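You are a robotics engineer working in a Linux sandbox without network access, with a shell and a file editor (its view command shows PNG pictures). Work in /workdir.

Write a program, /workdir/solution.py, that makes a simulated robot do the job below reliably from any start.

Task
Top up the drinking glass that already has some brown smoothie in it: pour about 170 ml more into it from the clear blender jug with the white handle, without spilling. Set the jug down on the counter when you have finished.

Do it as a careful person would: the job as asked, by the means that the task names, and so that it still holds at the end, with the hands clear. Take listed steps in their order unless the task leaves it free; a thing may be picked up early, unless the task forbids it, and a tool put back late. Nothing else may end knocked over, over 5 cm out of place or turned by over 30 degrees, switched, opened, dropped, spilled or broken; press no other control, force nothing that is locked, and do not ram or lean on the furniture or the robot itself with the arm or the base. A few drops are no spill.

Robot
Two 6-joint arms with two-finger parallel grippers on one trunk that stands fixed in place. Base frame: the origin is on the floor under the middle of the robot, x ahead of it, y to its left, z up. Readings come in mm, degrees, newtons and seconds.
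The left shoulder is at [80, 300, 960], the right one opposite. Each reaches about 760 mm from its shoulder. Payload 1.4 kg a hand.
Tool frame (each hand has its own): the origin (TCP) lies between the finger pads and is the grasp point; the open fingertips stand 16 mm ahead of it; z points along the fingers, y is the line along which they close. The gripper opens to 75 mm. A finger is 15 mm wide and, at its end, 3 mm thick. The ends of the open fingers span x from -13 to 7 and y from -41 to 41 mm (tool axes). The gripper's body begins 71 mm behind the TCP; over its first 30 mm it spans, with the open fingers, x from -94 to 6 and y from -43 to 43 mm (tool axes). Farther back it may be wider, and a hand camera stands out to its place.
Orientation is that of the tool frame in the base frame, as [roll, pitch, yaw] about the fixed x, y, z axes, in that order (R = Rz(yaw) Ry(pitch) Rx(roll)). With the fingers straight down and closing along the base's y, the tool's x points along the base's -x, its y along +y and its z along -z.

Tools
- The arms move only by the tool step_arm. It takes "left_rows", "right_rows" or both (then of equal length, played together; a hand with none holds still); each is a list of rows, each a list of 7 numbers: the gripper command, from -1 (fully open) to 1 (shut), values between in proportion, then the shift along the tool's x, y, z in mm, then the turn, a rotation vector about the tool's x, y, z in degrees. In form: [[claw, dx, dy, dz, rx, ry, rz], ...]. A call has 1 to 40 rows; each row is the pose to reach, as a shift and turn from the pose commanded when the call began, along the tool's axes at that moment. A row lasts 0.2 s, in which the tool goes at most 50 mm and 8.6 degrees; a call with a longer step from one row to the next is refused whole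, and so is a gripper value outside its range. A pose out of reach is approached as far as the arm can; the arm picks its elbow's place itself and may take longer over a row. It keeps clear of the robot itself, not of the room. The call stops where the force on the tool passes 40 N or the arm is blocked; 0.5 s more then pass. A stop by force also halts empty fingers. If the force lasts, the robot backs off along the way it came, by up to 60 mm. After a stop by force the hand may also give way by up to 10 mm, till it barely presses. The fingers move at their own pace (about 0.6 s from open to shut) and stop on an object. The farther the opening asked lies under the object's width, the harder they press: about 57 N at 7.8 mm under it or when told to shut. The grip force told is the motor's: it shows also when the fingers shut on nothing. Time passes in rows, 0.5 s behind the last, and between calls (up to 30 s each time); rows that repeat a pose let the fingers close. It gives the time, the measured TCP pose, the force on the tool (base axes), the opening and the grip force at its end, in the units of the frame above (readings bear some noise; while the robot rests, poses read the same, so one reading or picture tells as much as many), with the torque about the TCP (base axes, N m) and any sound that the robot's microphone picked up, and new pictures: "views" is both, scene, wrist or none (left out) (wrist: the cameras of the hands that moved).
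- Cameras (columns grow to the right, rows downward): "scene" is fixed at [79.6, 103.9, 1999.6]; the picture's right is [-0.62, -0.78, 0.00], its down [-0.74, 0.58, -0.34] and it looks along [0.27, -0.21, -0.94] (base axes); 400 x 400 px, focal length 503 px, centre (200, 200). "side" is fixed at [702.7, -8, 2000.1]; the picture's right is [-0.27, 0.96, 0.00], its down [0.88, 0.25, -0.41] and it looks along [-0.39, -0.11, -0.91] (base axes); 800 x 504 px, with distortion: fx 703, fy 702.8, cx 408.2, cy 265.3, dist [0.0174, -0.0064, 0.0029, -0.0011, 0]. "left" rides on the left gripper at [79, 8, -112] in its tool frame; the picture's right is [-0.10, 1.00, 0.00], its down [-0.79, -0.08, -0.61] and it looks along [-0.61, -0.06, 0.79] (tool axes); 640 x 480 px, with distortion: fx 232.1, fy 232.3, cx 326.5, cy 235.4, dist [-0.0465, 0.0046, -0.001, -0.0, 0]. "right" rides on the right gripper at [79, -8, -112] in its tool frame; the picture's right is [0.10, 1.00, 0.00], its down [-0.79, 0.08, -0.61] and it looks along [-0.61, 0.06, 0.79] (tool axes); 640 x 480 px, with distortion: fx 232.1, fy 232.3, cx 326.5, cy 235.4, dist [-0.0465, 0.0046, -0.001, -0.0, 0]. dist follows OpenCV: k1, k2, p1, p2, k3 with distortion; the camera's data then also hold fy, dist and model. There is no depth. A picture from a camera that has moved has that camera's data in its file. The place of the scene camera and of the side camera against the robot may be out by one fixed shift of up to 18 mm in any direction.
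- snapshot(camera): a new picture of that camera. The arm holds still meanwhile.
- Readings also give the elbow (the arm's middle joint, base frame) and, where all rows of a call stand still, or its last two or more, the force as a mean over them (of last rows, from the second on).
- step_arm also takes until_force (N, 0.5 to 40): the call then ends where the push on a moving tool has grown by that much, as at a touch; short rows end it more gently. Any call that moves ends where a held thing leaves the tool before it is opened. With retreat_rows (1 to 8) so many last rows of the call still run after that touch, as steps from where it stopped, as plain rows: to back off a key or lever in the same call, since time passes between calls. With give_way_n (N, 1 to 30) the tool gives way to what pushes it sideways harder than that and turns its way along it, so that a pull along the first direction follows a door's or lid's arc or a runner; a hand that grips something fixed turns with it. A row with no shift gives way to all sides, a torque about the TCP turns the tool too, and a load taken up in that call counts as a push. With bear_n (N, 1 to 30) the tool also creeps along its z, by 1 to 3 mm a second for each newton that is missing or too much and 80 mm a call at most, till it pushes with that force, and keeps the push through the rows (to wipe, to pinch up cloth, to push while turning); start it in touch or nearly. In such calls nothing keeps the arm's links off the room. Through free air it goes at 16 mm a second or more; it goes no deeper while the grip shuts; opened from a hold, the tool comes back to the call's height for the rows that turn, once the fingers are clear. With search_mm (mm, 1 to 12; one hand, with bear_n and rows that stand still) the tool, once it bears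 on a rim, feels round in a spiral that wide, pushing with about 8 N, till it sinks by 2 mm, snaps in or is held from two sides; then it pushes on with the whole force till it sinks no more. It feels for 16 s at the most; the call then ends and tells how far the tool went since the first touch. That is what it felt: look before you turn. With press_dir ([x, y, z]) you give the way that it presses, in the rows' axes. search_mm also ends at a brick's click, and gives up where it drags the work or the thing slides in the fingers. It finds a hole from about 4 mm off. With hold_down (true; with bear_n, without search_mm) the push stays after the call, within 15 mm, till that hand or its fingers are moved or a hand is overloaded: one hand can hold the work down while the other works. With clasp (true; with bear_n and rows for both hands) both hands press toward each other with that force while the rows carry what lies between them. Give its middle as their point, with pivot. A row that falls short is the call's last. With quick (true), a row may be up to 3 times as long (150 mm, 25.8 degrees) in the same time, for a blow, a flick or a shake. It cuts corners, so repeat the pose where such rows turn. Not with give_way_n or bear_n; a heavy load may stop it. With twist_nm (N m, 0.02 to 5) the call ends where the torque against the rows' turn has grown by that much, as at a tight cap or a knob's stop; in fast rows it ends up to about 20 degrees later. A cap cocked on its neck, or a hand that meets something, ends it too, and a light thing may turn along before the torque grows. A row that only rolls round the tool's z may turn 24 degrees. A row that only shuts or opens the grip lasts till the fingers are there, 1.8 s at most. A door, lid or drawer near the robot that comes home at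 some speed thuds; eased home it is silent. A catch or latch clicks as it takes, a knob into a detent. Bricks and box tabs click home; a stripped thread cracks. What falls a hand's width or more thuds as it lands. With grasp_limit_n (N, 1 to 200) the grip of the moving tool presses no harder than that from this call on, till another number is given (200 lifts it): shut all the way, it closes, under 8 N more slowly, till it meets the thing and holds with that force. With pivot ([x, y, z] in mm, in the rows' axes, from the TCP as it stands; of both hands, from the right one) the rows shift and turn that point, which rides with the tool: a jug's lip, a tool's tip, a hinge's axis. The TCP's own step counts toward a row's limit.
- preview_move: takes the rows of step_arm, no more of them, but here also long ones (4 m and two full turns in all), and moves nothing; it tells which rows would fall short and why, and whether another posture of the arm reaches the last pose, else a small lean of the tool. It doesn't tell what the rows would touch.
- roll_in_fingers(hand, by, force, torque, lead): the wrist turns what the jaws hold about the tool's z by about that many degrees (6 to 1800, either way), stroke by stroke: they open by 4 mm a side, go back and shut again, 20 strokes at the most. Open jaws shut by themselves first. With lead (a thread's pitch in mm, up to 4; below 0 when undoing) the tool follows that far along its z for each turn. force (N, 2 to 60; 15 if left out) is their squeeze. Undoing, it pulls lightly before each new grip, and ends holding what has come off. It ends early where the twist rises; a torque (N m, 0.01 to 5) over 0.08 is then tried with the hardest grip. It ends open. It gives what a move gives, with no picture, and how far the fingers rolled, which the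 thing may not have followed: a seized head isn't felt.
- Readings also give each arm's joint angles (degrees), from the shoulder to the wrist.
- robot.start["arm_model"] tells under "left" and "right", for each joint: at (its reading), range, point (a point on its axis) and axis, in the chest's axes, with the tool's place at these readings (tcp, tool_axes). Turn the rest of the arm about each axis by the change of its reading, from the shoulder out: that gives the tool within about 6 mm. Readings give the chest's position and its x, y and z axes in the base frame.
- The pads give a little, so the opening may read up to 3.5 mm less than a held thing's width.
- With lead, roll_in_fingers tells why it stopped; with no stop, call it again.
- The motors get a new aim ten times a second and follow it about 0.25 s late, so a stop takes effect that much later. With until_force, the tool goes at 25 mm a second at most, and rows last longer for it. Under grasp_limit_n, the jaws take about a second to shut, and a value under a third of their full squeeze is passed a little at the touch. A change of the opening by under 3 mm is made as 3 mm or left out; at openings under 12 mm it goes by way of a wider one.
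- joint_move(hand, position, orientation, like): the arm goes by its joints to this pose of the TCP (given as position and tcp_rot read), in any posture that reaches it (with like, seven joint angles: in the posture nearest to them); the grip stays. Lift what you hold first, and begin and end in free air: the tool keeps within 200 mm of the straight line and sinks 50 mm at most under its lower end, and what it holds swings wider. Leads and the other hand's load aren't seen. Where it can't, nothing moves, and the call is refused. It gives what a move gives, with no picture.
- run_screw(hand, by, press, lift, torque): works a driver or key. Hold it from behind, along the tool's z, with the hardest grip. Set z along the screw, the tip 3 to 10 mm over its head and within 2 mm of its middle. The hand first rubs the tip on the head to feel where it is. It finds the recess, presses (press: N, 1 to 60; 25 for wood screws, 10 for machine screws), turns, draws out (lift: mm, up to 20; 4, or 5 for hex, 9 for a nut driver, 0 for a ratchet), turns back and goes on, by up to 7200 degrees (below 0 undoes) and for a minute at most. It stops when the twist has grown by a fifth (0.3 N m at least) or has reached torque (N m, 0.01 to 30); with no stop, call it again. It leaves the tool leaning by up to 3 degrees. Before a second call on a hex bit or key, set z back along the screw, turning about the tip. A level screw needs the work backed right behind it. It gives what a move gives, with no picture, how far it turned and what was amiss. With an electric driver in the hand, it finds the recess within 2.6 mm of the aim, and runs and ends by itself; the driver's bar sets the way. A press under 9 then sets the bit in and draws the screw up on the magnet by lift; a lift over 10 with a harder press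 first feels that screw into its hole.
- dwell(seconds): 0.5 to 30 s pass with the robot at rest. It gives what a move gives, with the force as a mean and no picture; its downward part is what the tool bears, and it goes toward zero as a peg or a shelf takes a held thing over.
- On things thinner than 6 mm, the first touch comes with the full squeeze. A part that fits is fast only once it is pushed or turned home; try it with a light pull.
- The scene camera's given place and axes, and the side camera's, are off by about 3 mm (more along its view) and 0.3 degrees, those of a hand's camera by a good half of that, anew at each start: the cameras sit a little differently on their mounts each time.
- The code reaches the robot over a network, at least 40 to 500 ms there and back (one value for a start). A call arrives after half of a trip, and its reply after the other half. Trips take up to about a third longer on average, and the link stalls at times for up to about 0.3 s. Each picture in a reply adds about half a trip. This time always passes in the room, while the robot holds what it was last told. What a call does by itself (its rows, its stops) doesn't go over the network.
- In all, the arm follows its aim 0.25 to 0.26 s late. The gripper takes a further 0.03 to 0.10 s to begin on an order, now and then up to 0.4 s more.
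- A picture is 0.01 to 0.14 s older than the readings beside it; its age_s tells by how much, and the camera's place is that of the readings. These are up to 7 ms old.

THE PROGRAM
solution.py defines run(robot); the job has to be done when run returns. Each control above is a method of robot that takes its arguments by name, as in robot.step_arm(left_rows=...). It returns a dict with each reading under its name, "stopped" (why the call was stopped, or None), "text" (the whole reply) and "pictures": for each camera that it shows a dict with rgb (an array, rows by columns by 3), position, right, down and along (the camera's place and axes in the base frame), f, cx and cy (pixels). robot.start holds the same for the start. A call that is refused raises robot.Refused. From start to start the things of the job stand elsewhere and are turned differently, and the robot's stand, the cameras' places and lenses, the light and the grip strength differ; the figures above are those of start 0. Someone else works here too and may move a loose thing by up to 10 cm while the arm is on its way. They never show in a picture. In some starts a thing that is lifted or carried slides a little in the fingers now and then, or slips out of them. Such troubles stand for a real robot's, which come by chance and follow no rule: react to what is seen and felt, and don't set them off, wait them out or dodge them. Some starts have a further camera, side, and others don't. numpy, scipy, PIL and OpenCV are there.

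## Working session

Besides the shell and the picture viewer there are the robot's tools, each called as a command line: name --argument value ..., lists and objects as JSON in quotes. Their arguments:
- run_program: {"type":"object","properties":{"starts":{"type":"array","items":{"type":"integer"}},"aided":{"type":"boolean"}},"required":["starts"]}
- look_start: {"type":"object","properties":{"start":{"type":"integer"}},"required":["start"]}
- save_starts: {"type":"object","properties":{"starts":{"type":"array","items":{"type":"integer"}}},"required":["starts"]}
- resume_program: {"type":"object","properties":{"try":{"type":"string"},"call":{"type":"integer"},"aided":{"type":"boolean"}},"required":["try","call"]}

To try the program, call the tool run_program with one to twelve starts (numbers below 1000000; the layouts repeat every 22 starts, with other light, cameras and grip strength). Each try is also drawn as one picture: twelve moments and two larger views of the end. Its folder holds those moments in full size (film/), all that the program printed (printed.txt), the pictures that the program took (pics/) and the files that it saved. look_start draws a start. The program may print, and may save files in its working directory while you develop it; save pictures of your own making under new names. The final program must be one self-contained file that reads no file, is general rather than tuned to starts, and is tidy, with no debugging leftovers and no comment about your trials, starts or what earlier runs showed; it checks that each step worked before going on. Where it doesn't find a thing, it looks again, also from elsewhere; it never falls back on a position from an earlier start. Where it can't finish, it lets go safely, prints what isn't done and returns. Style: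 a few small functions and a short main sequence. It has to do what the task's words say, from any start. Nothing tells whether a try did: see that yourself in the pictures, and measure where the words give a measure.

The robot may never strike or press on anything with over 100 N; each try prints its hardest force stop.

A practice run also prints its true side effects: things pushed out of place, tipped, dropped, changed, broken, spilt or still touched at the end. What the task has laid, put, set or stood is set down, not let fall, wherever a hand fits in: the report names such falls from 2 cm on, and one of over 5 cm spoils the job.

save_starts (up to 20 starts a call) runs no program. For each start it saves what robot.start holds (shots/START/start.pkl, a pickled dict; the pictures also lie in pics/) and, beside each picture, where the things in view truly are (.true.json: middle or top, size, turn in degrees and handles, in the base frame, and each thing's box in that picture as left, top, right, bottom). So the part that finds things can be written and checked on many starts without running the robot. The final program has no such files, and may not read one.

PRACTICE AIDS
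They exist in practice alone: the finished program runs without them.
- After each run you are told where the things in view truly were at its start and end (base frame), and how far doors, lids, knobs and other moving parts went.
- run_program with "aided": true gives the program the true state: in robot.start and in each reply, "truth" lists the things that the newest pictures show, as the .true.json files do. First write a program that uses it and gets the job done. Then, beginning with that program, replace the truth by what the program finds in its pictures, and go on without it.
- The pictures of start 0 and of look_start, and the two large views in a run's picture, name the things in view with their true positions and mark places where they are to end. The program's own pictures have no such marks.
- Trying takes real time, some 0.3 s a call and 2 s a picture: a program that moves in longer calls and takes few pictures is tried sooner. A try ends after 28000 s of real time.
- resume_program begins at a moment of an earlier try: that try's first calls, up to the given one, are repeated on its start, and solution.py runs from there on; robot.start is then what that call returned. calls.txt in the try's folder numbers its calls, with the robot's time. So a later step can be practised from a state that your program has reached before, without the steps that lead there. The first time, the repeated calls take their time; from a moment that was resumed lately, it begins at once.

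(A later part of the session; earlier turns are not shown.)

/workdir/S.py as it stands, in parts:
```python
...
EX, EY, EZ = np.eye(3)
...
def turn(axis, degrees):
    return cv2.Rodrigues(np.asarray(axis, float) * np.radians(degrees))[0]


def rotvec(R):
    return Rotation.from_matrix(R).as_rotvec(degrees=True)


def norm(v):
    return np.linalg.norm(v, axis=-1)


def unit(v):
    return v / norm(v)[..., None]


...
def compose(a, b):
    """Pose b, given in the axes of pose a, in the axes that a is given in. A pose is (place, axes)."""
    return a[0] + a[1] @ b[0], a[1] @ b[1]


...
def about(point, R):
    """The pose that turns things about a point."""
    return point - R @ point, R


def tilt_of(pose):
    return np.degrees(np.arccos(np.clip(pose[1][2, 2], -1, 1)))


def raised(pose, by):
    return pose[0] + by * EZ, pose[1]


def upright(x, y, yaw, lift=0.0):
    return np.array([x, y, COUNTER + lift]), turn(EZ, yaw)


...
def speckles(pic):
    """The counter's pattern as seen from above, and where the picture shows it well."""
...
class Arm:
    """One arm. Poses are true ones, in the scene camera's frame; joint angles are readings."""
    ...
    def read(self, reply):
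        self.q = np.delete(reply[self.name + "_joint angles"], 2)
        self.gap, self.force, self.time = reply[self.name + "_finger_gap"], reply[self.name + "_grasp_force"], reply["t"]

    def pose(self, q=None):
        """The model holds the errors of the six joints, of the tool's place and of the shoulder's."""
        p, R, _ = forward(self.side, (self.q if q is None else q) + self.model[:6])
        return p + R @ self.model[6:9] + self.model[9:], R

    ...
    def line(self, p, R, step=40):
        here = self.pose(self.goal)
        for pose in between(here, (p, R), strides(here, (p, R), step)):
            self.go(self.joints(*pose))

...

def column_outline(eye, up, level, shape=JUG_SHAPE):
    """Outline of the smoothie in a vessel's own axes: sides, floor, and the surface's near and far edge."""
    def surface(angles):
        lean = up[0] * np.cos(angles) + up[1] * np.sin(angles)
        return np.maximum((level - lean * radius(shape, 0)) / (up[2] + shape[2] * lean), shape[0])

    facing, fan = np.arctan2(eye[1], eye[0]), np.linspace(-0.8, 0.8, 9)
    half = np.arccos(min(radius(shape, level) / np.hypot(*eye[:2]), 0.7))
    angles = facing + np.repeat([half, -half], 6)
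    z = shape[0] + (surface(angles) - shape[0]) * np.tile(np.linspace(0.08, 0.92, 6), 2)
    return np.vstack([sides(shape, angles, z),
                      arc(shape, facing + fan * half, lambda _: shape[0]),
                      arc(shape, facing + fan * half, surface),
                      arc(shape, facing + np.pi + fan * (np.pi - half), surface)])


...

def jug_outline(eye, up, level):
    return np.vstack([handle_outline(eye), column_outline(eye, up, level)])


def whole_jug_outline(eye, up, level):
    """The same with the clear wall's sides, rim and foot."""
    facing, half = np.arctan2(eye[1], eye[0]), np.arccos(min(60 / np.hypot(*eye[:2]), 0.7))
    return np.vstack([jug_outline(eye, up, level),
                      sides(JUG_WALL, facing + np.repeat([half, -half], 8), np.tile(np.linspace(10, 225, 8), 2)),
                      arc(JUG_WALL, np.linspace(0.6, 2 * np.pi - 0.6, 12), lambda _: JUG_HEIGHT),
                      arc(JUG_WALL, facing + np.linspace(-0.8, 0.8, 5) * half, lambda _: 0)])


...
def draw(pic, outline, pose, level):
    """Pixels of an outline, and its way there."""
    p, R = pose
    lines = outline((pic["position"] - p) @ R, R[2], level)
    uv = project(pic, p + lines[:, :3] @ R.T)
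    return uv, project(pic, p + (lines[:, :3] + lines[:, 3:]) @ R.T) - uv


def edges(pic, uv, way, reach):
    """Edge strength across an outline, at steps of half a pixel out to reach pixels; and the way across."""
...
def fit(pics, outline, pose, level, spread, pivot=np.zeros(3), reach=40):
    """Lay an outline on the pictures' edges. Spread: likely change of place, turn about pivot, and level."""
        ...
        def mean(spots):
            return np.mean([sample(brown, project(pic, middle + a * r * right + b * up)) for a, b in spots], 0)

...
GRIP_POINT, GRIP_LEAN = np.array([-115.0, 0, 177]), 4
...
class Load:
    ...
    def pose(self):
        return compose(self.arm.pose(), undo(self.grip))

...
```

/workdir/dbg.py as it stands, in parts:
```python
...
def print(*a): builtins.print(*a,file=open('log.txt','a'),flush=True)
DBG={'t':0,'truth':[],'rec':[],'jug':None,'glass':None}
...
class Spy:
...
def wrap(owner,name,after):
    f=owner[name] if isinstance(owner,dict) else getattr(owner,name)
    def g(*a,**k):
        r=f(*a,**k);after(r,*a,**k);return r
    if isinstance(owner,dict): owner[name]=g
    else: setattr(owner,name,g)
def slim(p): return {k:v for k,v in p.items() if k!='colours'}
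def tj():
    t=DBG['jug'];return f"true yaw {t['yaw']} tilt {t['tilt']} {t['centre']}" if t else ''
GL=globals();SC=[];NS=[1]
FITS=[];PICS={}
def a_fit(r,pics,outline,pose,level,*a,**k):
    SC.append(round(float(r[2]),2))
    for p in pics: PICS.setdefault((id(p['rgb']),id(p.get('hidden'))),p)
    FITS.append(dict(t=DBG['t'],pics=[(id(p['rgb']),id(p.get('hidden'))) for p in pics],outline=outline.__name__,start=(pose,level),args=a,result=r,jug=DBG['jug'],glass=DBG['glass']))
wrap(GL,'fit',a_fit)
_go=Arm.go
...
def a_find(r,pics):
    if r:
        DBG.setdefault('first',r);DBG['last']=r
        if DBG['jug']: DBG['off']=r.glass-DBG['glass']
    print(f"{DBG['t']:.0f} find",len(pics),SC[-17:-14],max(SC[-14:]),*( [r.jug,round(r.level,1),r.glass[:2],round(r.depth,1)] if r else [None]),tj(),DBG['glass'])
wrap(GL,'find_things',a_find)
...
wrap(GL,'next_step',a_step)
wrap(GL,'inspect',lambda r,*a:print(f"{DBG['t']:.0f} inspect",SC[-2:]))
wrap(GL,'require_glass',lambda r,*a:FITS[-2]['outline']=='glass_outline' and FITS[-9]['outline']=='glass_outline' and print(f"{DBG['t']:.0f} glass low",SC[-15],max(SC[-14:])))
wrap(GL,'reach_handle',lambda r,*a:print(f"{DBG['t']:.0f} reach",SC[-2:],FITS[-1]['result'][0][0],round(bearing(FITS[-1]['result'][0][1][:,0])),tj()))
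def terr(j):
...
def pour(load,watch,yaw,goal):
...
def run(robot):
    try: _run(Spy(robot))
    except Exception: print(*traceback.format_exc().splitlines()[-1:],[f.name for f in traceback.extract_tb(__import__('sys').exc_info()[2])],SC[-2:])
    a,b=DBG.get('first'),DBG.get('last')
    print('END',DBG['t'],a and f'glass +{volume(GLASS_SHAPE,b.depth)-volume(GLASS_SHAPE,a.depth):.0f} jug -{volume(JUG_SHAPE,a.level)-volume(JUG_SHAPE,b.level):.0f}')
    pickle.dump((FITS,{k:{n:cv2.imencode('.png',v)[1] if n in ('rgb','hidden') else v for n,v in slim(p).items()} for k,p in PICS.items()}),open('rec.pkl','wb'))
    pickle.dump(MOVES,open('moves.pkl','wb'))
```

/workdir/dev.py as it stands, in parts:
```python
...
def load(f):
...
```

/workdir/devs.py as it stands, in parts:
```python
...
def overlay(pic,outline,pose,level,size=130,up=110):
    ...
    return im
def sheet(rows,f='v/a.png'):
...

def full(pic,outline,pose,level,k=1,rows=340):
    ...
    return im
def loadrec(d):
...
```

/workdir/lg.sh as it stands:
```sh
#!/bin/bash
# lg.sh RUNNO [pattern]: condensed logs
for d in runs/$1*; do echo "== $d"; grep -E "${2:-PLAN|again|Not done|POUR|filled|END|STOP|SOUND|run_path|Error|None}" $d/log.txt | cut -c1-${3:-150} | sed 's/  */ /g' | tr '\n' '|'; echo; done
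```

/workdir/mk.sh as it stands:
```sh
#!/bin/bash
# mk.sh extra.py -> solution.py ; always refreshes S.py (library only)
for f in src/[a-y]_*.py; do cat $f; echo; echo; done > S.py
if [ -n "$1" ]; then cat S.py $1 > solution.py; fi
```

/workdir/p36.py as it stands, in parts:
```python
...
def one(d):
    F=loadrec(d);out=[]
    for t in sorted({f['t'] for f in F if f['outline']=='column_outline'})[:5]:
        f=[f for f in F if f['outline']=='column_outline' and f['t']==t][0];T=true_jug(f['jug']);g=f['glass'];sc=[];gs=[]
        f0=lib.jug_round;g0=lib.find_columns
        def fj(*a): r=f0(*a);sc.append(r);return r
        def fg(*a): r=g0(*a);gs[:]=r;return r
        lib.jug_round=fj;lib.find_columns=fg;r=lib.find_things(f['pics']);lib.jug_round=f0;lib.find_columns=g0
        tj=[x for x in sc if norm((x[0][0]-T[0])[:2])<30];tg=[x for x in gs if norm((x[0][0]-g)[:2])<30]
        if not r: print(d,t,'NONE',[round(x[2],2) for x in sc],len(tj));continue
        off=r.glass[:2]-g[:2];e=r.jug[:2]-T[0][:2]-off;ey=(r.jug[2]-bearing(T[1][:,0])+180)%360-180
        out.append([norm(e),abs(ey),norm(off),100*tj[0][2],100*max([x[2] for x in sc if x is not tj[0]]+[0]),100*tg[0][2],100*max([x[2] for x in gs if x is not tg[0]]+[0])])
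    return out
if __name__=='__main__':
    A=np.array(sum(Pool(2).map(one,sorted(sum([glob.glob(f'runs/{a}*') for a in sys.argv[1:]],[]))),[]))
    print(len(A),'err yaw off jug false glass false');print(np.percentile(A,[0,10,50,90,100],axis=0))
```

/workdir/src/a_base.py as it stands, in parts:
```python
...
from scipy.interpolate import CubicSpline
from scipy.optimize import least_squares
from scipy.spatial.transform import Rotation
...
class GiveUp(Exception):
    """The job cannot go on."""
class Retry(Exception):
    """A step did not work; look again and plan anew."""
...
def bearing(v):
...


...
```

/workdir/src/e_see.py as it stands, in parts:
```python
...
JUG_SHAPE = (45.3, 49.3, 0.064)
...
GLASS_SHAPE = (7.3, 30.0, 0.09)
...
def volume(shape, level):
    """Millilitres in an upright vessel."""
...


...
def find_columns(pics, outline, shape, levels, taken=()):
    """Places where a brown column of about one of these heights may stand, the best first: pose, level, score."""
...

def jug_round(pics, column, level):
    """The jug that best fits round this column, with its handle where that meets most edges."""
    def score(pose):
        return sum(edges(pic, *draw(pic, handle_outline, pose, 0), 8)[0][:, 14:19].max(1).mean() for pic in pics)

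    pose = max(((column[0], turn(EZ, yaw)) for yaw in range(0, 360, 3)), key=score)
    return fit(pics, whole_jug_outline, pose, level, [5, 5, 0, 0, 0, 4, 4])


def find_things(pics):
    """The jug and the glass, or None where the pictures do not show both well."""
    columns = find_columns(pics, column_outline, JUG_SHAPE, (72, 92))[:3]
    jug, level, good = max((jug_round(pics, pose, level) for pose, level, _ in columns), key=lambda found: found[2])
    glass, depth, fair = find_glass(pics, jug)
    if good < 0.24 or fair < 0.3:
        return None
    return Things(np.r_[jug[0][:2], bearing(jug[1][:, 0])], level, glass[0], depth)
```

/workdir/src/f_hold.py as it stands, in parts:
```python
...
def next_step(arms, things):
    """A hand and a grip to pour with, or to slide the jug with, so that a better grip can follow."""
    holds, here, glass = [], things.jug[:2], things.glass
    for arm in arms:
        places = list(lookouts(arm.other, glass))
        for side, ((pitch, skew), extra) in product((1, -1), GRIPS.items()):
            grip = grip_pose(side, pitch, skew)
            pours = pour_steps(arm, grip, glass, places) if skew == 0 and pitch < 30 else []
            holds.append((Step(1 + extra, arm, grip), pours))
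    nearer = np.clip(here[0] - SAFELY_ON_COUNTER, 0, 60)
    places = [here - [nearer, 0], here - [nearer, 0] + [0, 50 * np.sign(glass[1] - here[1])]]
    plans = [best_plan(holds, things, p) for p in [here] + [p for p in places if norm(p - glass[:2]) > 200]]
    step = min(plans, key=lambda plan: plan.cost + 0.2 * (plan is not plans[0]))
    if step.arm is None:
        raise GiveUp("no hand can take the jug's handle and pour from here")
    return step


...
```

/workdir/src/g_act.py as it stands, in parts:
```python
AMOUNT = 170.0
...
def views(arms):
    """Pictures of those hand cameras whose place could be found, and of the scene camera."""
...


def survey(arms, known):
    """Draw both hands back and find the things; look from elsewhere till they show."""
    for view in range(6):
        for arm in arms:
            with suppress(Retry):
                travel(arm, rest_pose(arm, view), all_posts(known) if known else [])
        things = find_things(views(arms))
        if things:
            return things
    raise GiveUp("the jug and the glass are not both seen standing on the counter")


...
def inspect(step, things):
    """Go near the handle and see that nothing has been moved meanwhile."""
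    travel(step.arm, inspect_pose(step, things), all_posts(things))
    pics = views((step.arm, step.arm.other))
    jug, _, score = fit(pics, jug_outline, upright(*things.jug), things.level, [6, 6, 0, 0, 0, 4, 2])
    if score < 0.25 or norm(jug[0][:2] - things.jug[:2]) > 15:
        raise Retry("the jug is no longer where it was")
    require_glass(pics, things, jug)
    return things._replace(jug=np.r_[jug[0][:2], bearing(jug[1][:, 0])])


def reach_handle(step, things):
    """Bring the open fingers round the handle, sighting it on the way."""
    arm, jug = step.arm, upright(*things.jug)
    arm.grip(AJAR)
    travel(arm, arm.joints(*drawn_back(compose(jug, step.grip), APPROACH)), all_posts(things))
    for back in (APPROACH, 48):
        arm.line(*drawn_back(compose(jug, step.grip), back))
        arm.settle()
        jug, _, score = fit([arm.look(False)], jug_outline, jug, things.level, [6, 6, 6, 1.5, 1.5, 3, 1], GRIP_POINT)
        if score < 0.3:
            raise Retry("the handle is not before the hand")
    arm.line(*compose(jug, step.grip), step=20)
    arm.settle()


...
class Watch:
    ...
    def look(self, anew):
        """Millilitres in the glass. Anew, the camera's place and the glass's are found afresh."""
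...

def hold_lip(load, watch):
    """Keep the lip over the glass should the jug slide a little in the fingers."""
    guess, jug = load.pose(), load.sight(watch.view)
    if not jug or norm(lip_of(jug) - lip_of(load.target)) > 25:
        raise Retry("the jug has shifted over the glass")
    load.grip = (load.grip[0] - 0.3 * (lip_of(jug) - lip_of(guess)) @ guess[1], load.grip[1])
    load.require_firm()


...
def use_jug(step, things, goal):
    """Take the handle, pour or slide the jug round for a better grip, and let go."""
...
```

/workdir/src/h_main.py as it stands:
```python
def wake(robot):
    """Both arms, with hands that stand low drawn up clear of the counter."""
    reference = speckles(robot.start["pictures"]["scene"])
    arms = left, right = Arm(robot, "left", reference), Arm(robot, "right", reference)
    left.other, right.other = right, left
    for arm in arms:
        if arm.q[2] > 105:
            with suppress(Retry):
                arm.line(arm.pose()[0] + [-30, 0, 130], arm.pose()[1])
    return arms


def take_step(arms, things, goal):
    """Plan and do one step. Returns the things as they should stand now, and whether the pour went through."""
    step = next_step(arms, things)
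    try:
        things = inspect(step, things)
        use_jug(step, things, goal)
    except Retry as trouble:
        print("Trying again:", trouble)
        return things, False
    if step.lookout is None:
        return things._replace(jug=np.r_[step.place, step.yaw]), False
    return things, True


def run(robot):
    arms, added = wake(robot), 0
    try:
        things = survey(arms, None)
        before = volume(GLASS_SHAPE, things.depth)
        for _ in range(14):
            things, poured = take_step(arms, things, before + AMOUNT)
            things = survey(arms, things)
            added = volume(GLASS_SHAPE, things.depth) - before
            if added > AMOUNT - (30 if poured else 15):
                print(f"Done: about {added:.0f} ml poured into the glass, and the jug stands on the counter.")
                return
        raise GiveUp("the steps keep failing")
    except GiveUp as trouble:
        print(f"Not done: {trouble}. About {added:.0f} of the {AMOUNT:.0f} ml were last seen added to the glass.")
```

```bash
cd /workdir; for s in 222 230 241; do ls runs/041_start$s | tr '\n' ' '; echo; tail -4 runs/041_start$s/log.txt | cut -c1-170 | sed 's/  */ /g'; tail -2 runs/041_start$s/calls.txt | cut -c1-200; tail -3 runs/041_start$s/printed.txt;  done; grep -A40 "POUR brim" runs/041_start233/log.txt | cut -c1-125 | sed 's/  */ /g'; free -g
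```

```text
log.txt moves.txt pics printed.txt solution.py 
105.7 lip [0.56, 0.19] 1 64.6 ml 186 tilt 71.7 71.7 72 seen [ 0.8 -7.5 146.8] true [ 0.1 -4.9 141.8] [-1. 4.1 1.7] [ 2.8 -1.6 1.7]
108.1 lip [0.55, 0.18] 1 72.1 ml 215 tilt 72.3 71.8 72 seen [ 0.7 -4.8 148.5] true [ 0.4 -3.1 142.2] [-1.3 4.8 1.7] [ 2.8 -1.5 1.8]
110.5 lip [0.54, 0.19] 1 76.2 ml 232 tilt 72.3 72.0 72 seen [ 0.2 -5.6 145.9] true [ -0.8 -3.5 140.1] [-3.8 7.2 1.7] [ 3. -1.7 3.2]
112.9 lip [0.53, 0.17, 0.17, 0.15] 1 80.3 ml 249 tilt 72.4 72.6 72 seen [ 2.7 -7.9 144.6] true [ -0.9 -4.7 140.3] [-1.4 3.8 1.4] [ 1.4 -1.4 0.7]
log.txt moves.txt pics printed.txt solution.py 
150.1 lip [0.5, 0.27] 1 50.1 ml 132 tilt 70.1 71.0 70 seen [ -7.1 -2.9 146.2] true [ -4.5 -0.9 142.5] [-1. 15.9 14.8] [ 9.9 0.7 -5.5]
153.8 lip [0.52, 0.27] 1 59.6 ml 167 tilt 70.9 71.7 71 seen [ -7.1 -3.9 147.2] true [ -4.8 -0.1 143.2] [-0.8 14.5 15.3] [ 9.8 0.6 -6.1]
157.6 lip [0.5, 0.26] 1 69.1 ml 203 tilt 71.5 72.6 72 seen [ -6.8 -2.1 146.4] true [ -5. 1.8 142.1] [-0.1 15. 13.8] [10. 0.5 -5.8]
162.6 lip [0.51, 0.27] 1 74.0 ml 223 tilt 71.9 72.0 72 seen [ -5. -4.4 148.6] true [ -5. 1.8 143.1] [-0.9 14.5 13.7] [10.5 0.2 -6.4]
log.txt moves.txt pics printed.txt solution.py 
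177 check [0.18] gap 16.4 [-0.8 4. -1. ] [-0.9 1.4 0.9] err [ -0.6 -14.6 6.8] [-3.1 1.8 1.2] 50
179 check [0.19] gap 16.4 [-0.6 2.7 1.6] [ 2. 0.4 -0.5] err [-2.4 -7.2 3.6] [-0.2 0.8 -0.3] 38
182 check [0.2] gap 16.4 [0.5 4.1 1.1] [ 2.7 -0.6 2.9] err [-3.8 -0.8 3.3] [-0.3 0.2 3.6] 29
185 check [0.24] gap 16.4 [1.4 2.7 1.6] [ 3.4 -1.2 2.2] err [-2.1 3.2 2.3] [ 0.6 -0.9 2.8] 21
138 POUR brim 69.0 have 101 goal 275
137.8 lip [0.51, 0.26] 1 41.6 ml 102 tilt 63.0 62.3 62 seen [ 1.3 -2.8 148.1] true [ 1.3 -0.4 144.1] [ 2.8 4.2 -0.2] [0.
143.9 lip [0.51, 0.29] 1 41.2 ml 101 tilt 64.2 64.7 64 seen [ -0.3 -7.3 145.4] true [ -1.4 -4.3 142.2] [ 1. 5. -1.4] [1.
146.8 lip [0.51, 0.28] 1 41.1 ml 100 tilt 65.4 65.4 65 seen [ -1.4 -9.2 147.3] true [ -1.1 -8.3 144.2] [ 1. 4.7 -0.2] [0.
149.7 lip [0.5, 0.28] 1 41.1 ml 100 tilt 66.6 66.9 66 seen [ -2.3 -7.9 143.2] true [ 0.1 -7.3 142.2] [1.3 4.5 0. ] [1.2 2.
152.4 lip [0.5, 0.28] 1 40.8 ml 99 tilt 67.8 67.5 67 seen [ 0.4 -6.9 147.6] true [ 0.2 -6. 145.5] [0.9 4.5 0.7] [ 1.5 2
155.2 lip [0.5, 0.28] 1 42.4 ml 105 tilt 69.0 68.9 68 seen [ -0.6 -7.5 145.4] true [ -2.8 -5.3 144.9] [-0.3 3.8 0.4] [ 0.
158.0 lip [0.49, 0.28] 1 46.3 ml 118 tilt 70.1 70.2 70 seen [ -1.2 -7.8 146. ] true [ -1.7 -6.9 144.7] [0.2 4.1 0.2] [ 0.8 
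160.8 lip [0.51, 0.27] 1 52.8 ml 142 tilt 71.0 70.9 70 seen [ 0.9 -7.2 146.8] true [ -1.5 -5.3 146.2] [-0.2 5.1 1. ] [ 1
163.6 lip [0.51, 0.26] 1 59.4 ml 166 tilt 71.7 71.9 71 seen [ -3.7 -7.7 146.3] true [ -0.9 -6.4 146. ] [0.7 4.2 0.4] [0.7 2
166.4 lip [0.5, 0.26] 1 66.5 ml 193 tilt 72.4 71.9 71 seen [ 0.3 -6.3 148.5] true [ 0.2 -5.5 147.6] [0.5 4.7 0.8] [ 0.9 
169.1 lip [0.49, 0.25] 1 70.6 ml 209 tilt 72.8 72.2 72 seen [ -3.1 -6.1 147.7] true [ -0.4 -5. 146.3] [0.6 4.6 1.3] [0.8 2
171.7 lip [0.49, 0.26] 1 75.0 ml 227 tilt 73.4 72.8 73 seen [ -2.2 -7.8 147.9] true [ 0.2 -8.3 145.5] [0.2 4.6 1.6] [1.2 1
175.5 lip [0.49, 0.24] 1 81.4 ml 253 tilt 73.6 73.5 73 seen [ -0.7 -7.1 144.7] true [ 1.8 -6.5 144.2] [0.6 3.8 0.1] [0.9 2
179.2 lip [0.48, 0.25] 1 83.4 ml 262 tilt 73.6 73.0 73 seen [ -3.5 -5.5 143.9] true [ -0.9 -4.8 140.5] [1.7 5.1 1.3] [0.6 1
248 check [0.29] gap 17.5 [1.1 5.1 3.3] [0.7 1.4 0.9] err [-0.8 -1.4 3.6] [-1. -0.6 0.3] 58
251 check [0.3] gap 17.5 [1.6 4.6 1.3] [0.7 2.2 0.6] err [-2.1 -3.4 4.2] [-0.6 0.3 0. ] 49
255 check [0.28] gap 17.5 [ 1. 4.9 -1.1] [1.6 3.3 1.2] err [-6.8 -4.6 5.9] [0.8 1.2 0.4] 39
258 check [0.28] gap 17.5 [ 0.7 4.9 -1.1] [1.2 3.3 0.8] err [-3.2 -6.2 4.2] [-0.3 1.3 0.4] 28
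262 check [0.29] gap 17.5 [ 0.9 4.2 -0.9] [1.5 3.1 0.8] err [-7.4 -4.2 4.1] [ 1.4 0.7 -0.1] 19
266 check [0.27] gap 16.8 [1. 4.6 4.2] [2.5 1.7 1.8] err [-9.1 -7.1 3.7] [0.9 1.7 1.1] 7
269 check [0.23, 0.23, 0.23] gap 16.8 [1.9 3.4 5.1] [2.2 1.5 0.7] err [-8.1 -4.6 2.4] [ 1.6 0.9 -0.1] 2
274 filled 90.6 ml 293
274 check [0.21, 0.21, 0.22] gap 16.8 [2.2 3.7 2.5] [2.3 3. 1. ] err [ -7. -10.4 2. ] [0.4 2.6 0.5] 1
278 check [0.21] gap 16.8 [0.9 3.9 4.5] [ 0. 1.6 -0. ] err [-1.9 -5.9 1.9] [-1.1 1.5 -0.7] 3
282 check [0.21] gap 16.8 [0.9 4.2 2.2] [0.4 1.8 1. ] err [-5.8 -5.5 1.6] [-0.4 1.6 0.5] 1
285 check [0.22] gap 16.8 [1.2 3.7 3.6] [-0.9 1.1 0.5] err [-0.8 -5.9 0.9] [-2.5 0.7 0.3] 2
304 find 3 [0.36, 0.16, 0.12] 0.45 [ 588.6 -218.7 52.2] 76.6 [596.9 -4.9] 91.0 true yaw 54.0 tilt 0 [571.0, -247.0, 1063.0
Done: about 196 ml poured into the glass, and the jug stands on the counter.
END 303.8 glass +196 jug -196
               total        used        free      shared  buff/cache   available
Mem:               3           0           3           0           0           3
Swap:              0           0           0tail: cannot open 'runs/041_start222/calls.txt' for reading: No such file or directory
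tail: cannot open 'runs/041_start230/calls.txt' for reading: No such file or directory
tail: cannot open 'runs/041_start241/calls.txt' for reading: No such file or directory
```

```bash
cd /workdir; awk '$1>170 && $1<256' runs/041_start233/moves.txt | cut -c1-60; head -3 runs/041_start233/calls.txt | cut -c1-160; grep -nE "t=? ?(17[5-9]|1[89][0-9]|2[0-4][0-9])\." runs/041_start233/calls.txt | cut -c1-90 | head -30; for d in runs/040* runs/041*; do python - $d <<'E'
import sys,numpy as np
t=np.array([float(l.split()[0]) for l in open(sys.argv[1]+'/moves.txt')]);d=np.diff(t);print(sys.argv[1],[(round(t[i]),round(d[i])) for i in np.flatnonzero(d>13)])
E
done; dmesg 2>/dev/null | tail -5
```

```text
171.7 r goal [ 35  24  63   6 144 -70] q-goal [-0.1 -0.3  0.
175.5 r goal [ 35  24  63   6 144 -71] q-goal [-0.1  0.3 -0.
179.2 r goal [ 35  24  63   6 144 -71] q-goal [-0.   0.1  0.
212.4 r goal [ 35  24  62   6 144 -71] q-goal [ 0.1 -0.3  0.
244.4 r goal [ 33  21  68   5 142 -65] q-goal [ 0.   0.6  0.
245.6 r goal [ 33  21  68   5 142 -65] q-goal [ 0.   0.2 -0.
247.7 r goal [ 30  16  76   3 139 -55] q-goal [ 0.  -0.1  0.
251.3 r goal [ 28  12  81   3 136 -45] q-goal [ 0.1 -0.1 -0.
254.9 r goal [ 23   8  84   6 130 -34] q-goal [-0.2 -0.3  0.
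1 2.6 s joint_move
2 4.0 s joint_move
3 5.3 s joint_move
runs/040_start0 []
runs/040_start15 []
runs/040_start16 []
runs/040_start19 []
runs/040_start20 []
runs/040_start5 []
runs/041_start222 []
runs/041_start223 [(117, 36), (175, 33)]
runs/041_start224 [(158, 31), (203, 36)]
runs/041_start225 []
runs/041_start226 [(135, 66)]
runs/041_start230 [(7, 14)]
runs/041_start231 [(115, 66), (204, 32)]
runs/041_start233 [(179, 33), (212, 32)]
runs/041_start234 [(189, 33), (222, 32)]
runs/041_start241 [(143, 31)]
```

```bash
cd /workdir; python - <<'E'
s=open('dbg.py').read()
i=s.index('def a_fit(');j=s.index("wrap(GL,'fit'")
s=s[:i]+'''import zlib
def keep(p):
    k=(zlib.crc32(p['rgb'][::8,::8].tobytes()),zlib.crc32(p['hidden'][::4,::4].tobytes()) if 'hidden' in p else 0,zlib.crc32(np.array(p['position']).tobytes()))
    if k not in PICS:
        PICS[k]={n:v for n,v in slim(p).items() if n not in('rgb','hidden')}
        for n in('rgb','hidden'):
            if n in p: f=f'tmp_{len(PICS)}{n}.npy';np.save(f,p[n]);PICS[k][n]=f
    return k
def a_fit(r,pics,outline,pose,level,*a,**k):
    SC.append(round(float(r[2]),2))
    FITS.append(dict(t=DBG['t'],pics=[keep(p) for p in pics],outline=outline.__name__,start=(pose,level),args=a,result=r,jug=DBG['jug'],glass=DBG['glass']))
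'''+s[j:]
s=s.replace("cv2.imencode('.png',v)[1] if n in","cv2.imencode('.png',np.load(v))[1] if n in")
s+='''    import glob,os,resource
    for f in glob.glob('tmp_*.npy'): os.remove(f)
    print('MEM',resource.getrusage(resource.RUSAGE_SELF).ru_maxrss//1024)
'''
open('dbg.py','w').write(s)
E
cat > p34.py <<'E'
from devs import *
import sys
F=loadrec(sys.argv[1]);rows=[]
for t in sorted({f['t'] for f in F if f['outline']=='column_outline'})[:2]:
    f=max([f for f in F if f['outline']=='whole_jug_outline' and f['t']==t],key=lambda f:f['result'][2])
    rows.append([overlay(p,jug_outline,*f['result'][:2]) for p in f['pics']])
    sc=np.array([[edges(p,*draw(p,handle_outline,(f['start'][0][0],turn(EZ,y)),0),8)[0][:,14:19].max(1).mean() for p in f['pics']] for y in range(198,270,6)]);print((100*sc.T).round())
    print([round(fit(f['pics'],whole_jug_outline,(f['start'][0][0],turn(EZ,y)),f['start'][1],[5,5,0,0,0,4,4])[2],2) for y in (-102,-150)])
f=[f for f in F if f['outline']=='jug_outline' and len(f['pics'])==1][-1];print(f['result'][2])
rows[0].append(cv2.resize(full(f['pics'][0],jug_outline,*f['result'][:2],rows=480)[:,:480],(360,360)))
rows[1].append(cv2.resize(full(f['pics'][0],jug_outline,*f['start'],rows=480)[:,:480],(360,360)))
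sheet(rows)
E
python p34.py runs/041_start225
```

```text
[[17. 20. 19. 32. 31. 28. 25. 24. 25. 26. 31. 29.]
 [12.  8. 13.  2.  1.  6.  8. 10.  8.  4. 13. 11.]
 [17. 13. 15. 17. 19. 14. 17. 16. 11.  8. 24. 10.]]
[np.float64(0.31), np.float64(0.26)]
[[19. 20. 36. 37. 33. 28. 22. 20. 21. 27. 32. 34.]
 [17.  1. 15.  1.  3.  7.  8. 16.  9. 10. 13.  3.]
 [17. 19. 18. 18. 15. 11. 16. 14. 17.  6. 23. 12.]]
[np.float64(0.32), np.float64(0.27)]
0.1691901530066678
```

View /workdir/v/a.png

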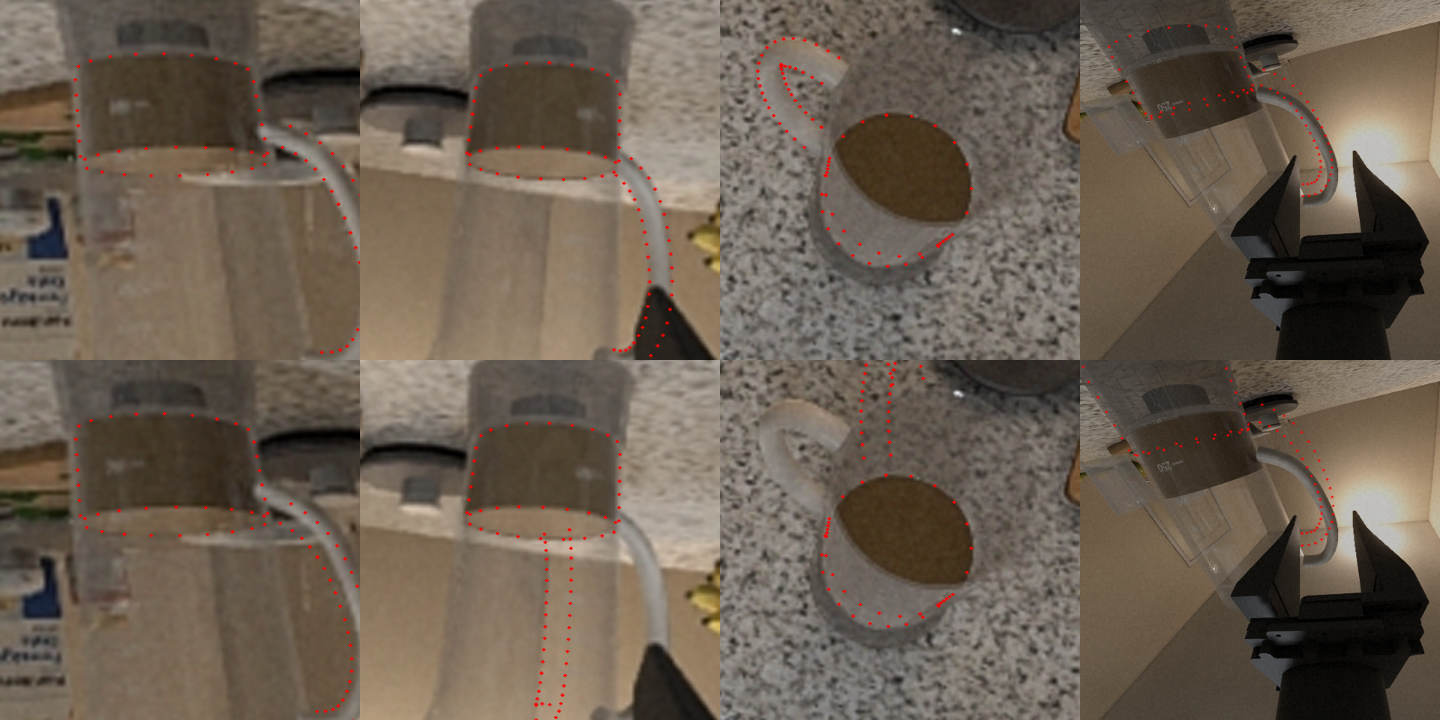

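```bash
cd /workdir; cat > p31.py <<'E'
from devs import *
import glob
from multiprocessing import Pool
def V(pic,pose,lv):
    eye=(pic['position']-pose[0])@pose[1]
    yield fit([pic],jug_outline,pose,lv,[6,6,6,1.5,1.5,3,1],GRIP_POINT)
    yield fit([pic],jug_outline,pose,lv,[8,8,14,2.5,2.5,3,1],GRIP_POINT,60)
    yield fit([pic],jug_outline,pose,lv,[7,7,6,3,3,3,1],eye,60)
    r=fit([pic],jug_outline,pose,lv,[6,6,6,4,4,3,1],eye,60);yield fit([pic],jug_outline,r[0],lv,[4,4,3,1,1,3,1],GRIP_POINT)
def one(d):
    F=loadrec(d);G=[f for f in F if f['outline']=='jug_outline' and len(f['pics'])==1][::2];out=[];rnd=np.random.default_rng(1)
    for f in G:
        pic=f['pics'][0];g=lambda j:j[0]+j[1]@GRIP_POINT;ref=None
        for k in range(3):
            st=f['start'][0] if k==0 else compose(about(pic['position']-60*pic['along'],turn(unit(rnd.normal(0,1,3)*[1,1,.5]),6)),ref[0])
            rs=list(V(pic,st,f['start'][1]))
            if k==0: ref=max(rs,key=lambda r:r[2])
            out.append([k]+[r[2]*100 for r in rs]+[norm(g(r[0])-g(ref[0])) for r in rs]+[norm(rotvec(r[0][1]@ref[0][1].T)) for r in rs]+[tilt_of(ref[0])])
    return d,np.array(out)
if __name__=='__main__':
    R=Pool(2).map(one,sorted(d[:-8] for d in glob.glob('runs/04[01]*/rec.pkl')))
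    A=np.vstack([a for _,a in R])
    for m in (A[:,0]==0,A[:,0]>0): print(m.sum(),A[m].mean(0),A[m].min(0),A[m].max(0),(A[m,5:9]>4).sum(0),sep='\n')
E
time python p31.py
```

```text
19
[ 0.  49.8 53.4 52.7 50.9  1.9  0.3  1.4  0.9  0.8  0.3  1.2  0.9  1.2]
[ 0.  16.9 44.  44.  38.   0.   0.   0.   0.   0.   0.   0.   0.   0.1]
[ 0.  59.2 60.5 60.6 59.  21.3  4.7  8.8 10.2  4.6  4.2  6.7  7.7  3. ]
[2 1 2 1]
38
[ 1.5 46.3 52.4 53.  51.5  4.6  2.4  1.4  1.4  3.5  2.6  0.6  0.8  1.2]
[ 1.  18.5 30.4 29.5 28.5  0.4  0.2  0.   0.   0.5  0.2  0.   0.   0.1]
[ 2.  57.8 61.8 61.6 59.2 31.5 28.  31.8 31.5  8.7  9.5  7.8  7.9  3. ]
[14  5  1  1]
real	0m10.659s
user	0m19.954s
sys	0m0.771s
```

```bash
cd /workdir; python - <<'E'
s=open('p31.py').read()
i=s.index('    yield fit([pic],jug_outline,pose,lv,[6');j=s.index('def one')
s=s[:i]+'''    B=lambda gs,sp,*a:max((fit([pic],jug_outline,g,lv,sp,*a) for g in gs),key=lambda r:r[2])
    nods=[compose(about(pic['position'],turn(pic['right'],n)),pose) for n in (0,5,-5)];ups=[raised(pose,z) for z in (0,15,-15)]
    yield B([pose],[8,8,14,2.5,2.5,3,1],GRIP_POINT,60)
    yield B(nods,[8,8,8,2,2,3,1],GRIP_POINT)
    yield B(ups,[8,8,8,2,2,3,1],GRIP_POINT)
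    yield B(ups,[9,9,8,2.5,2.5,3,1],GRIP_POINT,60)
'''+s[j:]
open('p31.py','w').write(s)
E
time python p31.py
```

```text
19
[ 0.  53.4 52.1 52.  53.7  0.3  1.1  0.4  0.3  0.2  1.3  0.4  0.3  1.2]
[ 0.  44.  41.  41.  44.1  0.   0.1  0.   0.   0.   0.1  0.   0.   0.2]
[ 0.  60.5 59.9 59.2 61.   0.9  4.4  4.7  4.2  0.4  4.2  3.6  4.9  3. ]
[0 1 1 1]
38
[ 1.5 52.2 51.8 51.5 53.4  2.6  1.4  1.6  1.3  2.7  1.4  2.1  1.7  1.2]
[ 1.  30.4 40.3 39.9 43.3  0.3  0.2  0.3  0.3  0.2  0.1  0.3  0.2  0.2]
[ 2.  61.3 59.8 60.1 61.6 27.7  8.5  6.   3.6  9.7  6.2  5.2  5.5  3. ]
[5 2 2 0]
real	0m13.317s
user	0m25.637s
sys	0m0.585s
```

```bash
cd /workdir; python - <<'E'
def sub(f,a,b,n=1):
    s=open(f).read();assert a in s,(f,a);open(f,'w').write(s.replace(a,b))
s=open('src/e_see.py').read()
i=s.index('def jug_round(');j=s.index('    glass, depth, fair')
s=s[:i]+'''def jug_guesses(pics, place):
    """The few poses of a jug at this place in which its handle meets most edges."""
    poses = [(place, turn(EZ, yaw)) for yaw in range(0, 360, 3)]
    scores = sum(np.array([edges(pic, *draw(pic, handle_outline, pose, 0), 8)[0][:, 14:19].max(1).mean()
                           for pose in poses]) for pic in pics)
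    peaks = scores * (scores == maximum_filter1d(scores, 9, mode="wrap"))
    return [poses[i] for i in np.argsort(-peaks)[:4]]


def best_fit(fits):
    return max(fits, key=lambda found: found[2])


def find_things(pics):
    """The jug and the glass, or None where the pictures do not show both well."""
    jug, level, good = best_fit(fit(pics, whole_jug_outline, pose, level, [5, 5, 0, 0, 0, 4, 4])
                                for column, level, _ in find_columns(pics, column_outline, JUG_SHAPE, (72, 92))[:3]
                                for pose in jug_guesses(pics, column[0]))
'''+s[j:]
open('src/e_see.py','w').write(s)
sub('src/a_base.py','from scipy.optimize','from scipy.ndimage import maximum_filter1d\nfrom scipy.optimize')
sub('src/g_act.py','''        jug, _, score = fit([arm.look(False)], jug_outline, jug, things.level, [6, 6, 6, 1.5, 1.5, 3, 1], GRIP_POINT)
''','''        pics, spread = [arm.look(False)], [9, 9, 8, 2.5, 2.5, 3, 1]
        jug, _, score = best_fit(fit(pics, jug_outline, raised(jug, by), things.level, spread, GRIP_POINT, 60)
                                 for by in (0, 15, -15))
''')
sub('src/g_act.py','''def survey(arms, known):''','''def survey(arms, known, first_view=0):''')
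sub('src/g_act.py','''for view in range(6):''','''for view in range(first_view, first_view + 6):''')
sub('src/g_act.py','''        hold_lip(load, watch)
        tilt +=''','''        if goal - amount > 20 + 3 * rate:
            hold_lip(load, watch)
        tilt +=''')
sub('src/f_hold.py','raise GiveUp("no hand','raise Retry("no hand')
open('src/h_main.py','w').write('''def wake(robot):
    """Both arms, with hands that stand low drawn up clear of the counter."""
    reference = speckles(robot.start["pictures"]["scene"])
    arms = left, right = Arm(robot, "left", reference), Arm(robot, "right", reference)
    left.other, right.other = right, left
    for arm in arms:
        if arm.q[2] > 105:
            with suppress(Retry):
                arm.line(arm.pose()[0] + [-30, 0, 130], arm.pose()[1])
    return arms


def take_step(arms, things, goal):
    """Plan and do one step. Returns the things as they should stand now, and whether it was the pour."""
    step = next_step(arms, things)
    things = inspect(step, things)
    use_jug(step, things, goal)
    if step.lookout is None:
        return things._replace(jug=np.r_[step.place, step.yaw]), False
    return things, True


def run(robot):
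    arms, added, failures = wake(robot), 0, 0
    try:
        things = survey(arms, None)
        before = volume(GLASS_SHAPE, things.depth)
        for _ in range(14):
            try:
                things, poured = take_step(arms, things, before + AMOUNT)
            except Retry as trouble:
                print("Looking again:", trouble)
                poured, failures = False, failures + 1
            things = survey(arms, things, failures)
            added = volume(GLASS_SHAPE, things.depth) - before
            if added > AMOUNT - (30 if poured else 15):
                print(f"Done: about {added:.0f} ml poured into the glass, and the jug stands on the counter.")
                return
        raise GiveUp("the steps keep failing")
    except GiveUp as trouble:
        print(f"Not done: {trouble}. About {added:.0f} of the {AMOUNT:.0f} ml were last seen added to the glass.")
''')
sub('dbg.py','SC[-17:-14]','sorted(SC[-26:-14])[::-1][:3]')
sub('dbg.py',"""reach",SC[-2:],FITS[-1]['result'][0][0],round(bearing(FITS[-1]['result'][0][1][:,0]))""","""reach",SC[-6:],best_fit(f['result'] for f in FITS[-3:])[0][0]""")
sub('lg.sh','|None','|None|MEM')
s=open('p36.py').read()
s=s.replace("f0=lib.jug_round","f0=lib.best_fit").replace("def fj(*a): r=f0(*a);sc.append(r);return r","def fj(a): sc[:]=sorted(a,key=lambda x:-x[2]);return sc[0]").replace("lib.jug_round","lib.best_fit")
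s=s.replace("if norm((x[0][0]-T[0])[:2])<30]","if norm((x[0][0]-T[0])[:2])<30 and norm(rotvec(x[0][1]@T[1].T))<8]").replace("for x in sc if x is not tj[0]]","for x in sc if not any(x is y for y in tj)]")
s=s.replace("glob.glob(f'runs/{a}*')","[d[:-8] for d in glob.glob(f'runs/{a}*/rec.pkl')]")
open('p36.py','w').write(s)
E
./mk.sh dbg.py; time python p36.py 039 041
```

```text
42 err yaw off jug false glass false
[[ 1.2  0.   2.2 29.  21.2 39.6 11.6]
 [ 3.1  0.1  5.9 30.6 22.6 42.1 16.7]
 [ 5.5  0.6  9.1 35.6 26.8 45.4 19.6]
 [ 7.5  1.3 17.  37.7 29.7 49.3 22.5]
 [ 8.2  1.8 19.6 40.4 37.1 53.2 27.5]]
real	1m40.196s
user	3m15.966s
sys	0m0.731s
```

```bash
cd /workdir; python - <<'E'
def sub(f,a,b,n=1):
    s=open(f).read();assert a in s,(f,a);open(f,'w').write(s.replace(a,b))
sub('src/g_act.py','''    pics = views((step.arm, step.arm.other))
    jug, _, score = fit(pics, jug_outline, upright(*things.jug), things.level, [6, 6, 0, 0, 0, 4, 2])
    if score < 0.25 or norm(jug[0][:2] - things.jug[:2]) > 15:
''','''    pics, known = views((step.arm, step.arm.other)), upright(*things.jug)
    jug, _, score = best_fit(fit(pics, whole_jug_outline, pose, things.level, [6, 6, 0, 0, 0, 4, 2])
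                             for pose in [known] + jug_guesses(pics, known[0]))
    if score < 0.22 or norm(jug[0] - known[0]) > 15 or norm(rotvec(jug[1] @ known[1].T)) > 10:
''')
sub('dbg.py','inspect",SC[-2:]','inspect",SC[-6:]')
sub('lg.sh','again|','gain:|')
E
./mk.sh dbg.py; python -c "import solution"
```

```text
(no output)
```

run_program --starts '[222,230,241,225,233,234]' --aided true

```text
start 222: the program ran to its end; ended at 173 s after 224 calls; force stops 0; side effects: none; picture: runs/042_start222/film.png
truly, at the start (base frame, mm): blender jug middle [509.0, -165.0, 1063.0], turned 91.0 degrees; patterned glass middle [541.0, 142.0, 997.0], turned 66.0 degrees; top left drawer middle [624.0, 445.0, 813.0], slid to 0.0 (shut 0.0, open 475.0); pulse button middle [653.0, 540.0, 986.0], slid to -0.0 (shut 0.0, open 4.0)
truly, at the end (base frame, mm): blender jug middle [510.0, -155.0, 1063.0], turned 89.0 degrees; patterned glass middle [541.0, 142.0, 997.0], turned 66.0 degrees
truly, parts that move: top left drawer slides from 0 (shut) to 475 (open) mm: 0 at the start, 0 to 0 on the way, 0 at the end; pulse button slides from 0 (shut) to 4 (open) mm: -0 at the start, -0 to -0 on the way, -0 at the end

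start 230: the program ran to its end; ended at 255 s after 237 calls; force stops 0; side effects: none; picture: runs/042_start230/film.png
truly, at the start (base frame, mm): blender jug middle [489.0, -174.0, 1063.0], turned 2.0 degrees; patterned glass middle [557.0, 82.0, 997.0], turned -6.0 degrees; top left drawer middle [624.0, 445.0, 813.0], slid to 0.0 (shut 0.0, open 475.0); pulse button middle [653.0, 540.0, 986.0], slid to -0.0 (shut 0.0, open 4.0)
truly, at the end (base frame, mm): blender jug middle [492.0, -171.0, 1063.0], turned 3.0 degrees; patterned glass middle [557.0, 82.0, 997.0], turned -6.0 degrees
truly, parts that move: top left drawer slides from 0 (shut) to 475 (open) mm: 0 at the start, 0 to 0 on the way, 0 at the end; pulse button slides from 0 (shut) to 4 (open) mm: -0 at the start, -0 to -0 on the way, -0 at the end

start 241: the program ran to its end; ended at 175 s after 292 calls; force stops 0; side effects: none; picture: runs/042_start241/film.png
truly, at the start (base frame, mm): blender jug middle [493.0, -170.0, 1063.0], turned 82.0 degrees; patterned glass middle [627.0, 173.0, 997.0], turned -30.0 degrees; top left drawer middle [574.0, 495.0, 813.0], slid to 0.0 (shut 0.0, open 475.0); pulse button middle [603.0, 590.0, 986.0], slid to -0.0 (shut 0.0, open 4.0); spinach leaf middle [643.0, -363.0, 960.0], turned -101.0 degrees; spinach leaf middle [656.0, -486.0, 958.0], turned -124.0 degrees; dish cloth middle [465.0, -828.0, 941.0], its own corners [[350.0, -784.0, 941.0], [351.0, -785.0, 943.0], [569.0, -769.0, 943.0], [569.0, -767.0, 941.0]], 52% lying open
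truly, at the end (base frame, mm): blender jug middle [488.0, -158.0, 1063.0], turned 55.0 degrees; patterned glass middle [627.0, 173.0, 997.0], turned -30.0 degrees; spinach leaf middle [643.0, -363.0, 960.0], turned -101.0 degrees
truly, parts that move: top left drawer slides from 0 (shut) to 475 (open) mm: 0 at the start, 0 to 0 on the way, 0 at the end; pulse button slides from 0 (shut) to 4 (open) mm: -0 at the start, -0 to -0 on the way, -0 at the end

start 225: the program ran to its end; ended at 316 s after 335 calls; force stops 0; side effects: none; picture: runs/042_start225/film.png
truly, at the start (base frame, mm): blender jug middle [640.0, -109.0, 1063.0], turned -102.0 degrees; patterned glass middle [597.0, 157.0, 997.0], turned -31.0 degrees; right counter cupboard door middle [527.0, -279.0, 530.0], turned to 0.0 degrees (shut 0.0, open 108.0)
truly, at the end (base frame, mm): blender jug middle [533.0, -8.0, 1063.0], turned -100.0 degrees; patterned glass middle [597.0, 157.0, 997.0], turned -31.0 degrees
truly, parts that move: right counter cupboard door turns from 0 (shut) to 108 (open) degrees: 0 at the start, 0 to 0 on the way, 0 at the end; pulse button slides from 0 (shut) to 4 (open) mm: -0 at the start, -0 to -0 on the way, -0 at the end; top left drawer slides from 0 (shut) to 475 (open) mm: 0 at the start, 0 to 0 on the way, 0 at the end; blender speed dial turns from 0 (shut) to 135 (open) degrees: 0 at the start, 0 to 0 on the way, 0 at the end

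start 233: the program ran to its end; ended at 235 s after 248 calls; force stops 0; side effects: none; picture: runs/042_start233/film.png
truly, at the start (base frame, mm): blender jug middle [560.0, -232.0, 1063.0], turned -11.0 degrees; patterned glass middle [595.0, -14.0, 997.0], turned -81.0 degrees; top left drawer middle [624.0, 445.0, 813.0], slid to 0.0 (shut 0.0, open 475.0); pulse button middle [653.0, 540.0, 986.0], slid to -0.0 (shut 0.0, open 4.0); blender speed dial middle [647.0, 600.0, 993.0], turned to 0.0 degrees (shut 0.0, open 135.0)
truly, at the end (base frame, mm): blender jug middle [572.0, -246.0, 1063.0], turned 51.0 degrees; patterned glass middle [595.0, -14.0, 997.0], turned -81.0 degrees
truly, parts that move: top left drawer slides from 0 (shut) to 475 (open) mm: 0 at the start, 0 to 0 on the way, 0 at the end; pulse button slides from 0 (shut) to 4 (open) mm: -0 at the start, -0 to -0 on the way, -0 at the end; blender speed dial turns from 0 (shut) to 135 (open) degrees: 0 at the start, 0 to 0 on the way, 0 at the end

start 234: the program ran to its end; ended at 259 s after 306 calls; force stops 0; side effects: none; picture: runs/042_start234/film.png
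truly, at the start (base frame, mm): blender jug middle [594.0, -164.0, 1063.0], turned -105.0 degrees; patterned glass middle [587.0, 124.0, 997.0], turned -7.0 degrees; top left drawer middle [624.0, 445.0, 813.0], slid to 0.0 (shut 0.0, open 475.0); pulse button middle [653.0, 540.0, 986.0], slid to -0.0 (shut 0.0, open 4.0)
truly, at the end (base frame, mm): blender jug middle [534.0, -118.0, 1063.0], turned -110.0 degrees; patterned glass middle [587.0, 124.0, 997.0], turned -7.0 degrees
truly, parts that move: top left drawer slides from 0 (shut) to 475 (open) mm: 0 at the start, 0 to 0 on the way, 0 at the end; pulse button slides from 0 (shut) to 4 (open) mm: -0 at the start, -0 to -0 on the way, -0 at the end; blender speed dial turns from 0 (shut) to 135 (open) degrees: 0 at the start, 0 to 0 on the way, 0 at the end; drive coupling turns from 0 (shut) to 360 (open) degrees: 0 at the start, 0 to 0 on the way, 0 at the end
```

```bash
cd /workdir; ./lg.sh 042 "" 90; cat > gaps.py <<'E'
import sys,glob,numpy as np
for d in sorted(glob.glob(f'runs/{sys.argv[1]}*')):
    t=np.array([float(l.split()[0]) for l in open(d+'/moves.txt')]);dd=np.diff(t)
    L=[l for l in open(d+'/log.txt') if ' lip ' in l and 'true' in l]
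    P=[np.fromstring(l.split('true [')[1].split(']')[0],sep=' ') for l in L if float(l.split('tilt ')[1].split()[0])>64]
    P=np.array(P) if P else np.zeros((1,3))
    print(d[5:],[(round(t[i]),round(dd[i])) for i in np.flatnonzero(dd>16)],'lip off max',np.hypot(P[:,0],P[:,1]).max().round(),'z',P[:,2].min().round(),P[:,2].max().round())
E
python gaps.py 042
```

```text
== runs/042_start222
PLAN R+ p3 s0 POUR 100 (2.56) |79 POUR brim 68.5 have 99 goal 274|145 filled 86.9 ml 277|END 171.2 glass +187 jug -180|MEM 249|
== runs/042_start225
PLAN L- p3 s0 turn -102 (5.15) [-60. 50.]|PLAN L- p10 s0 turn -99 (4.53) [-58. 50.]|PLAN L- p10 s0 POUR -60 (3.42) |208 POUR brim 69.0 have 103 goal 278|276 filled 88.1 ml 282|END 313.2 glass +178 jug -167|MEM 295|
== runs/042_start230
PLAN L+ p10 s0 POUR 20 (2.81) |122 POUR brim 69.0 have 97 goal 278|212 filled 88.8 ml 285|END 252.5 glass +197 jug -196|MEM 257|
== runs/042_start233
PLAN R+ p15 s85 turn 54 (3.63) [0. 0.]|PLAN R+ p10 s0 POUR 80 (2.05) |139 POUR brim 69.0 have 101 goal 277|208 filled 88.4 ml 283|END 232.7 glass +182 jug -186|MEM 249|
== runs/042_start234
PLAN L- p10 s0 turn -110 (4.93) [-60. 50.]|PLAN L- p3 s0 POUR -50 (3.75) |149 POUR brim 69.0 have 100 goal 276|213 filled 87.0 ml 277|END 256.6 glass +175 jug -162|MEM 283|
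== runs/042_start241
PLAN R+ p10 s25 turn 53 (3.99) [0. 0.]|PLAN L+ p10 s0 POUR 30 (2.75) |105 POUR brim 70.0 have 102 goal 277|150 filled 85.4 ml 270|END 174.3 glass +165 jug -161|MEM 283|
042_start222 [] lip off max 6.0 z 142.0 148.0
042_start225 [] lip off max 7.0 z 144.0 148.0
042_start230 [] lip off max 13.0 z 144.0 150.0
042_start233 [] lip off max 10.0 z 140.0 148.0
042_start234 [] lip off max 9.0 z 142.0 148.0
042_start241 [] lip off max 7.0 z 139.0 145.0
```

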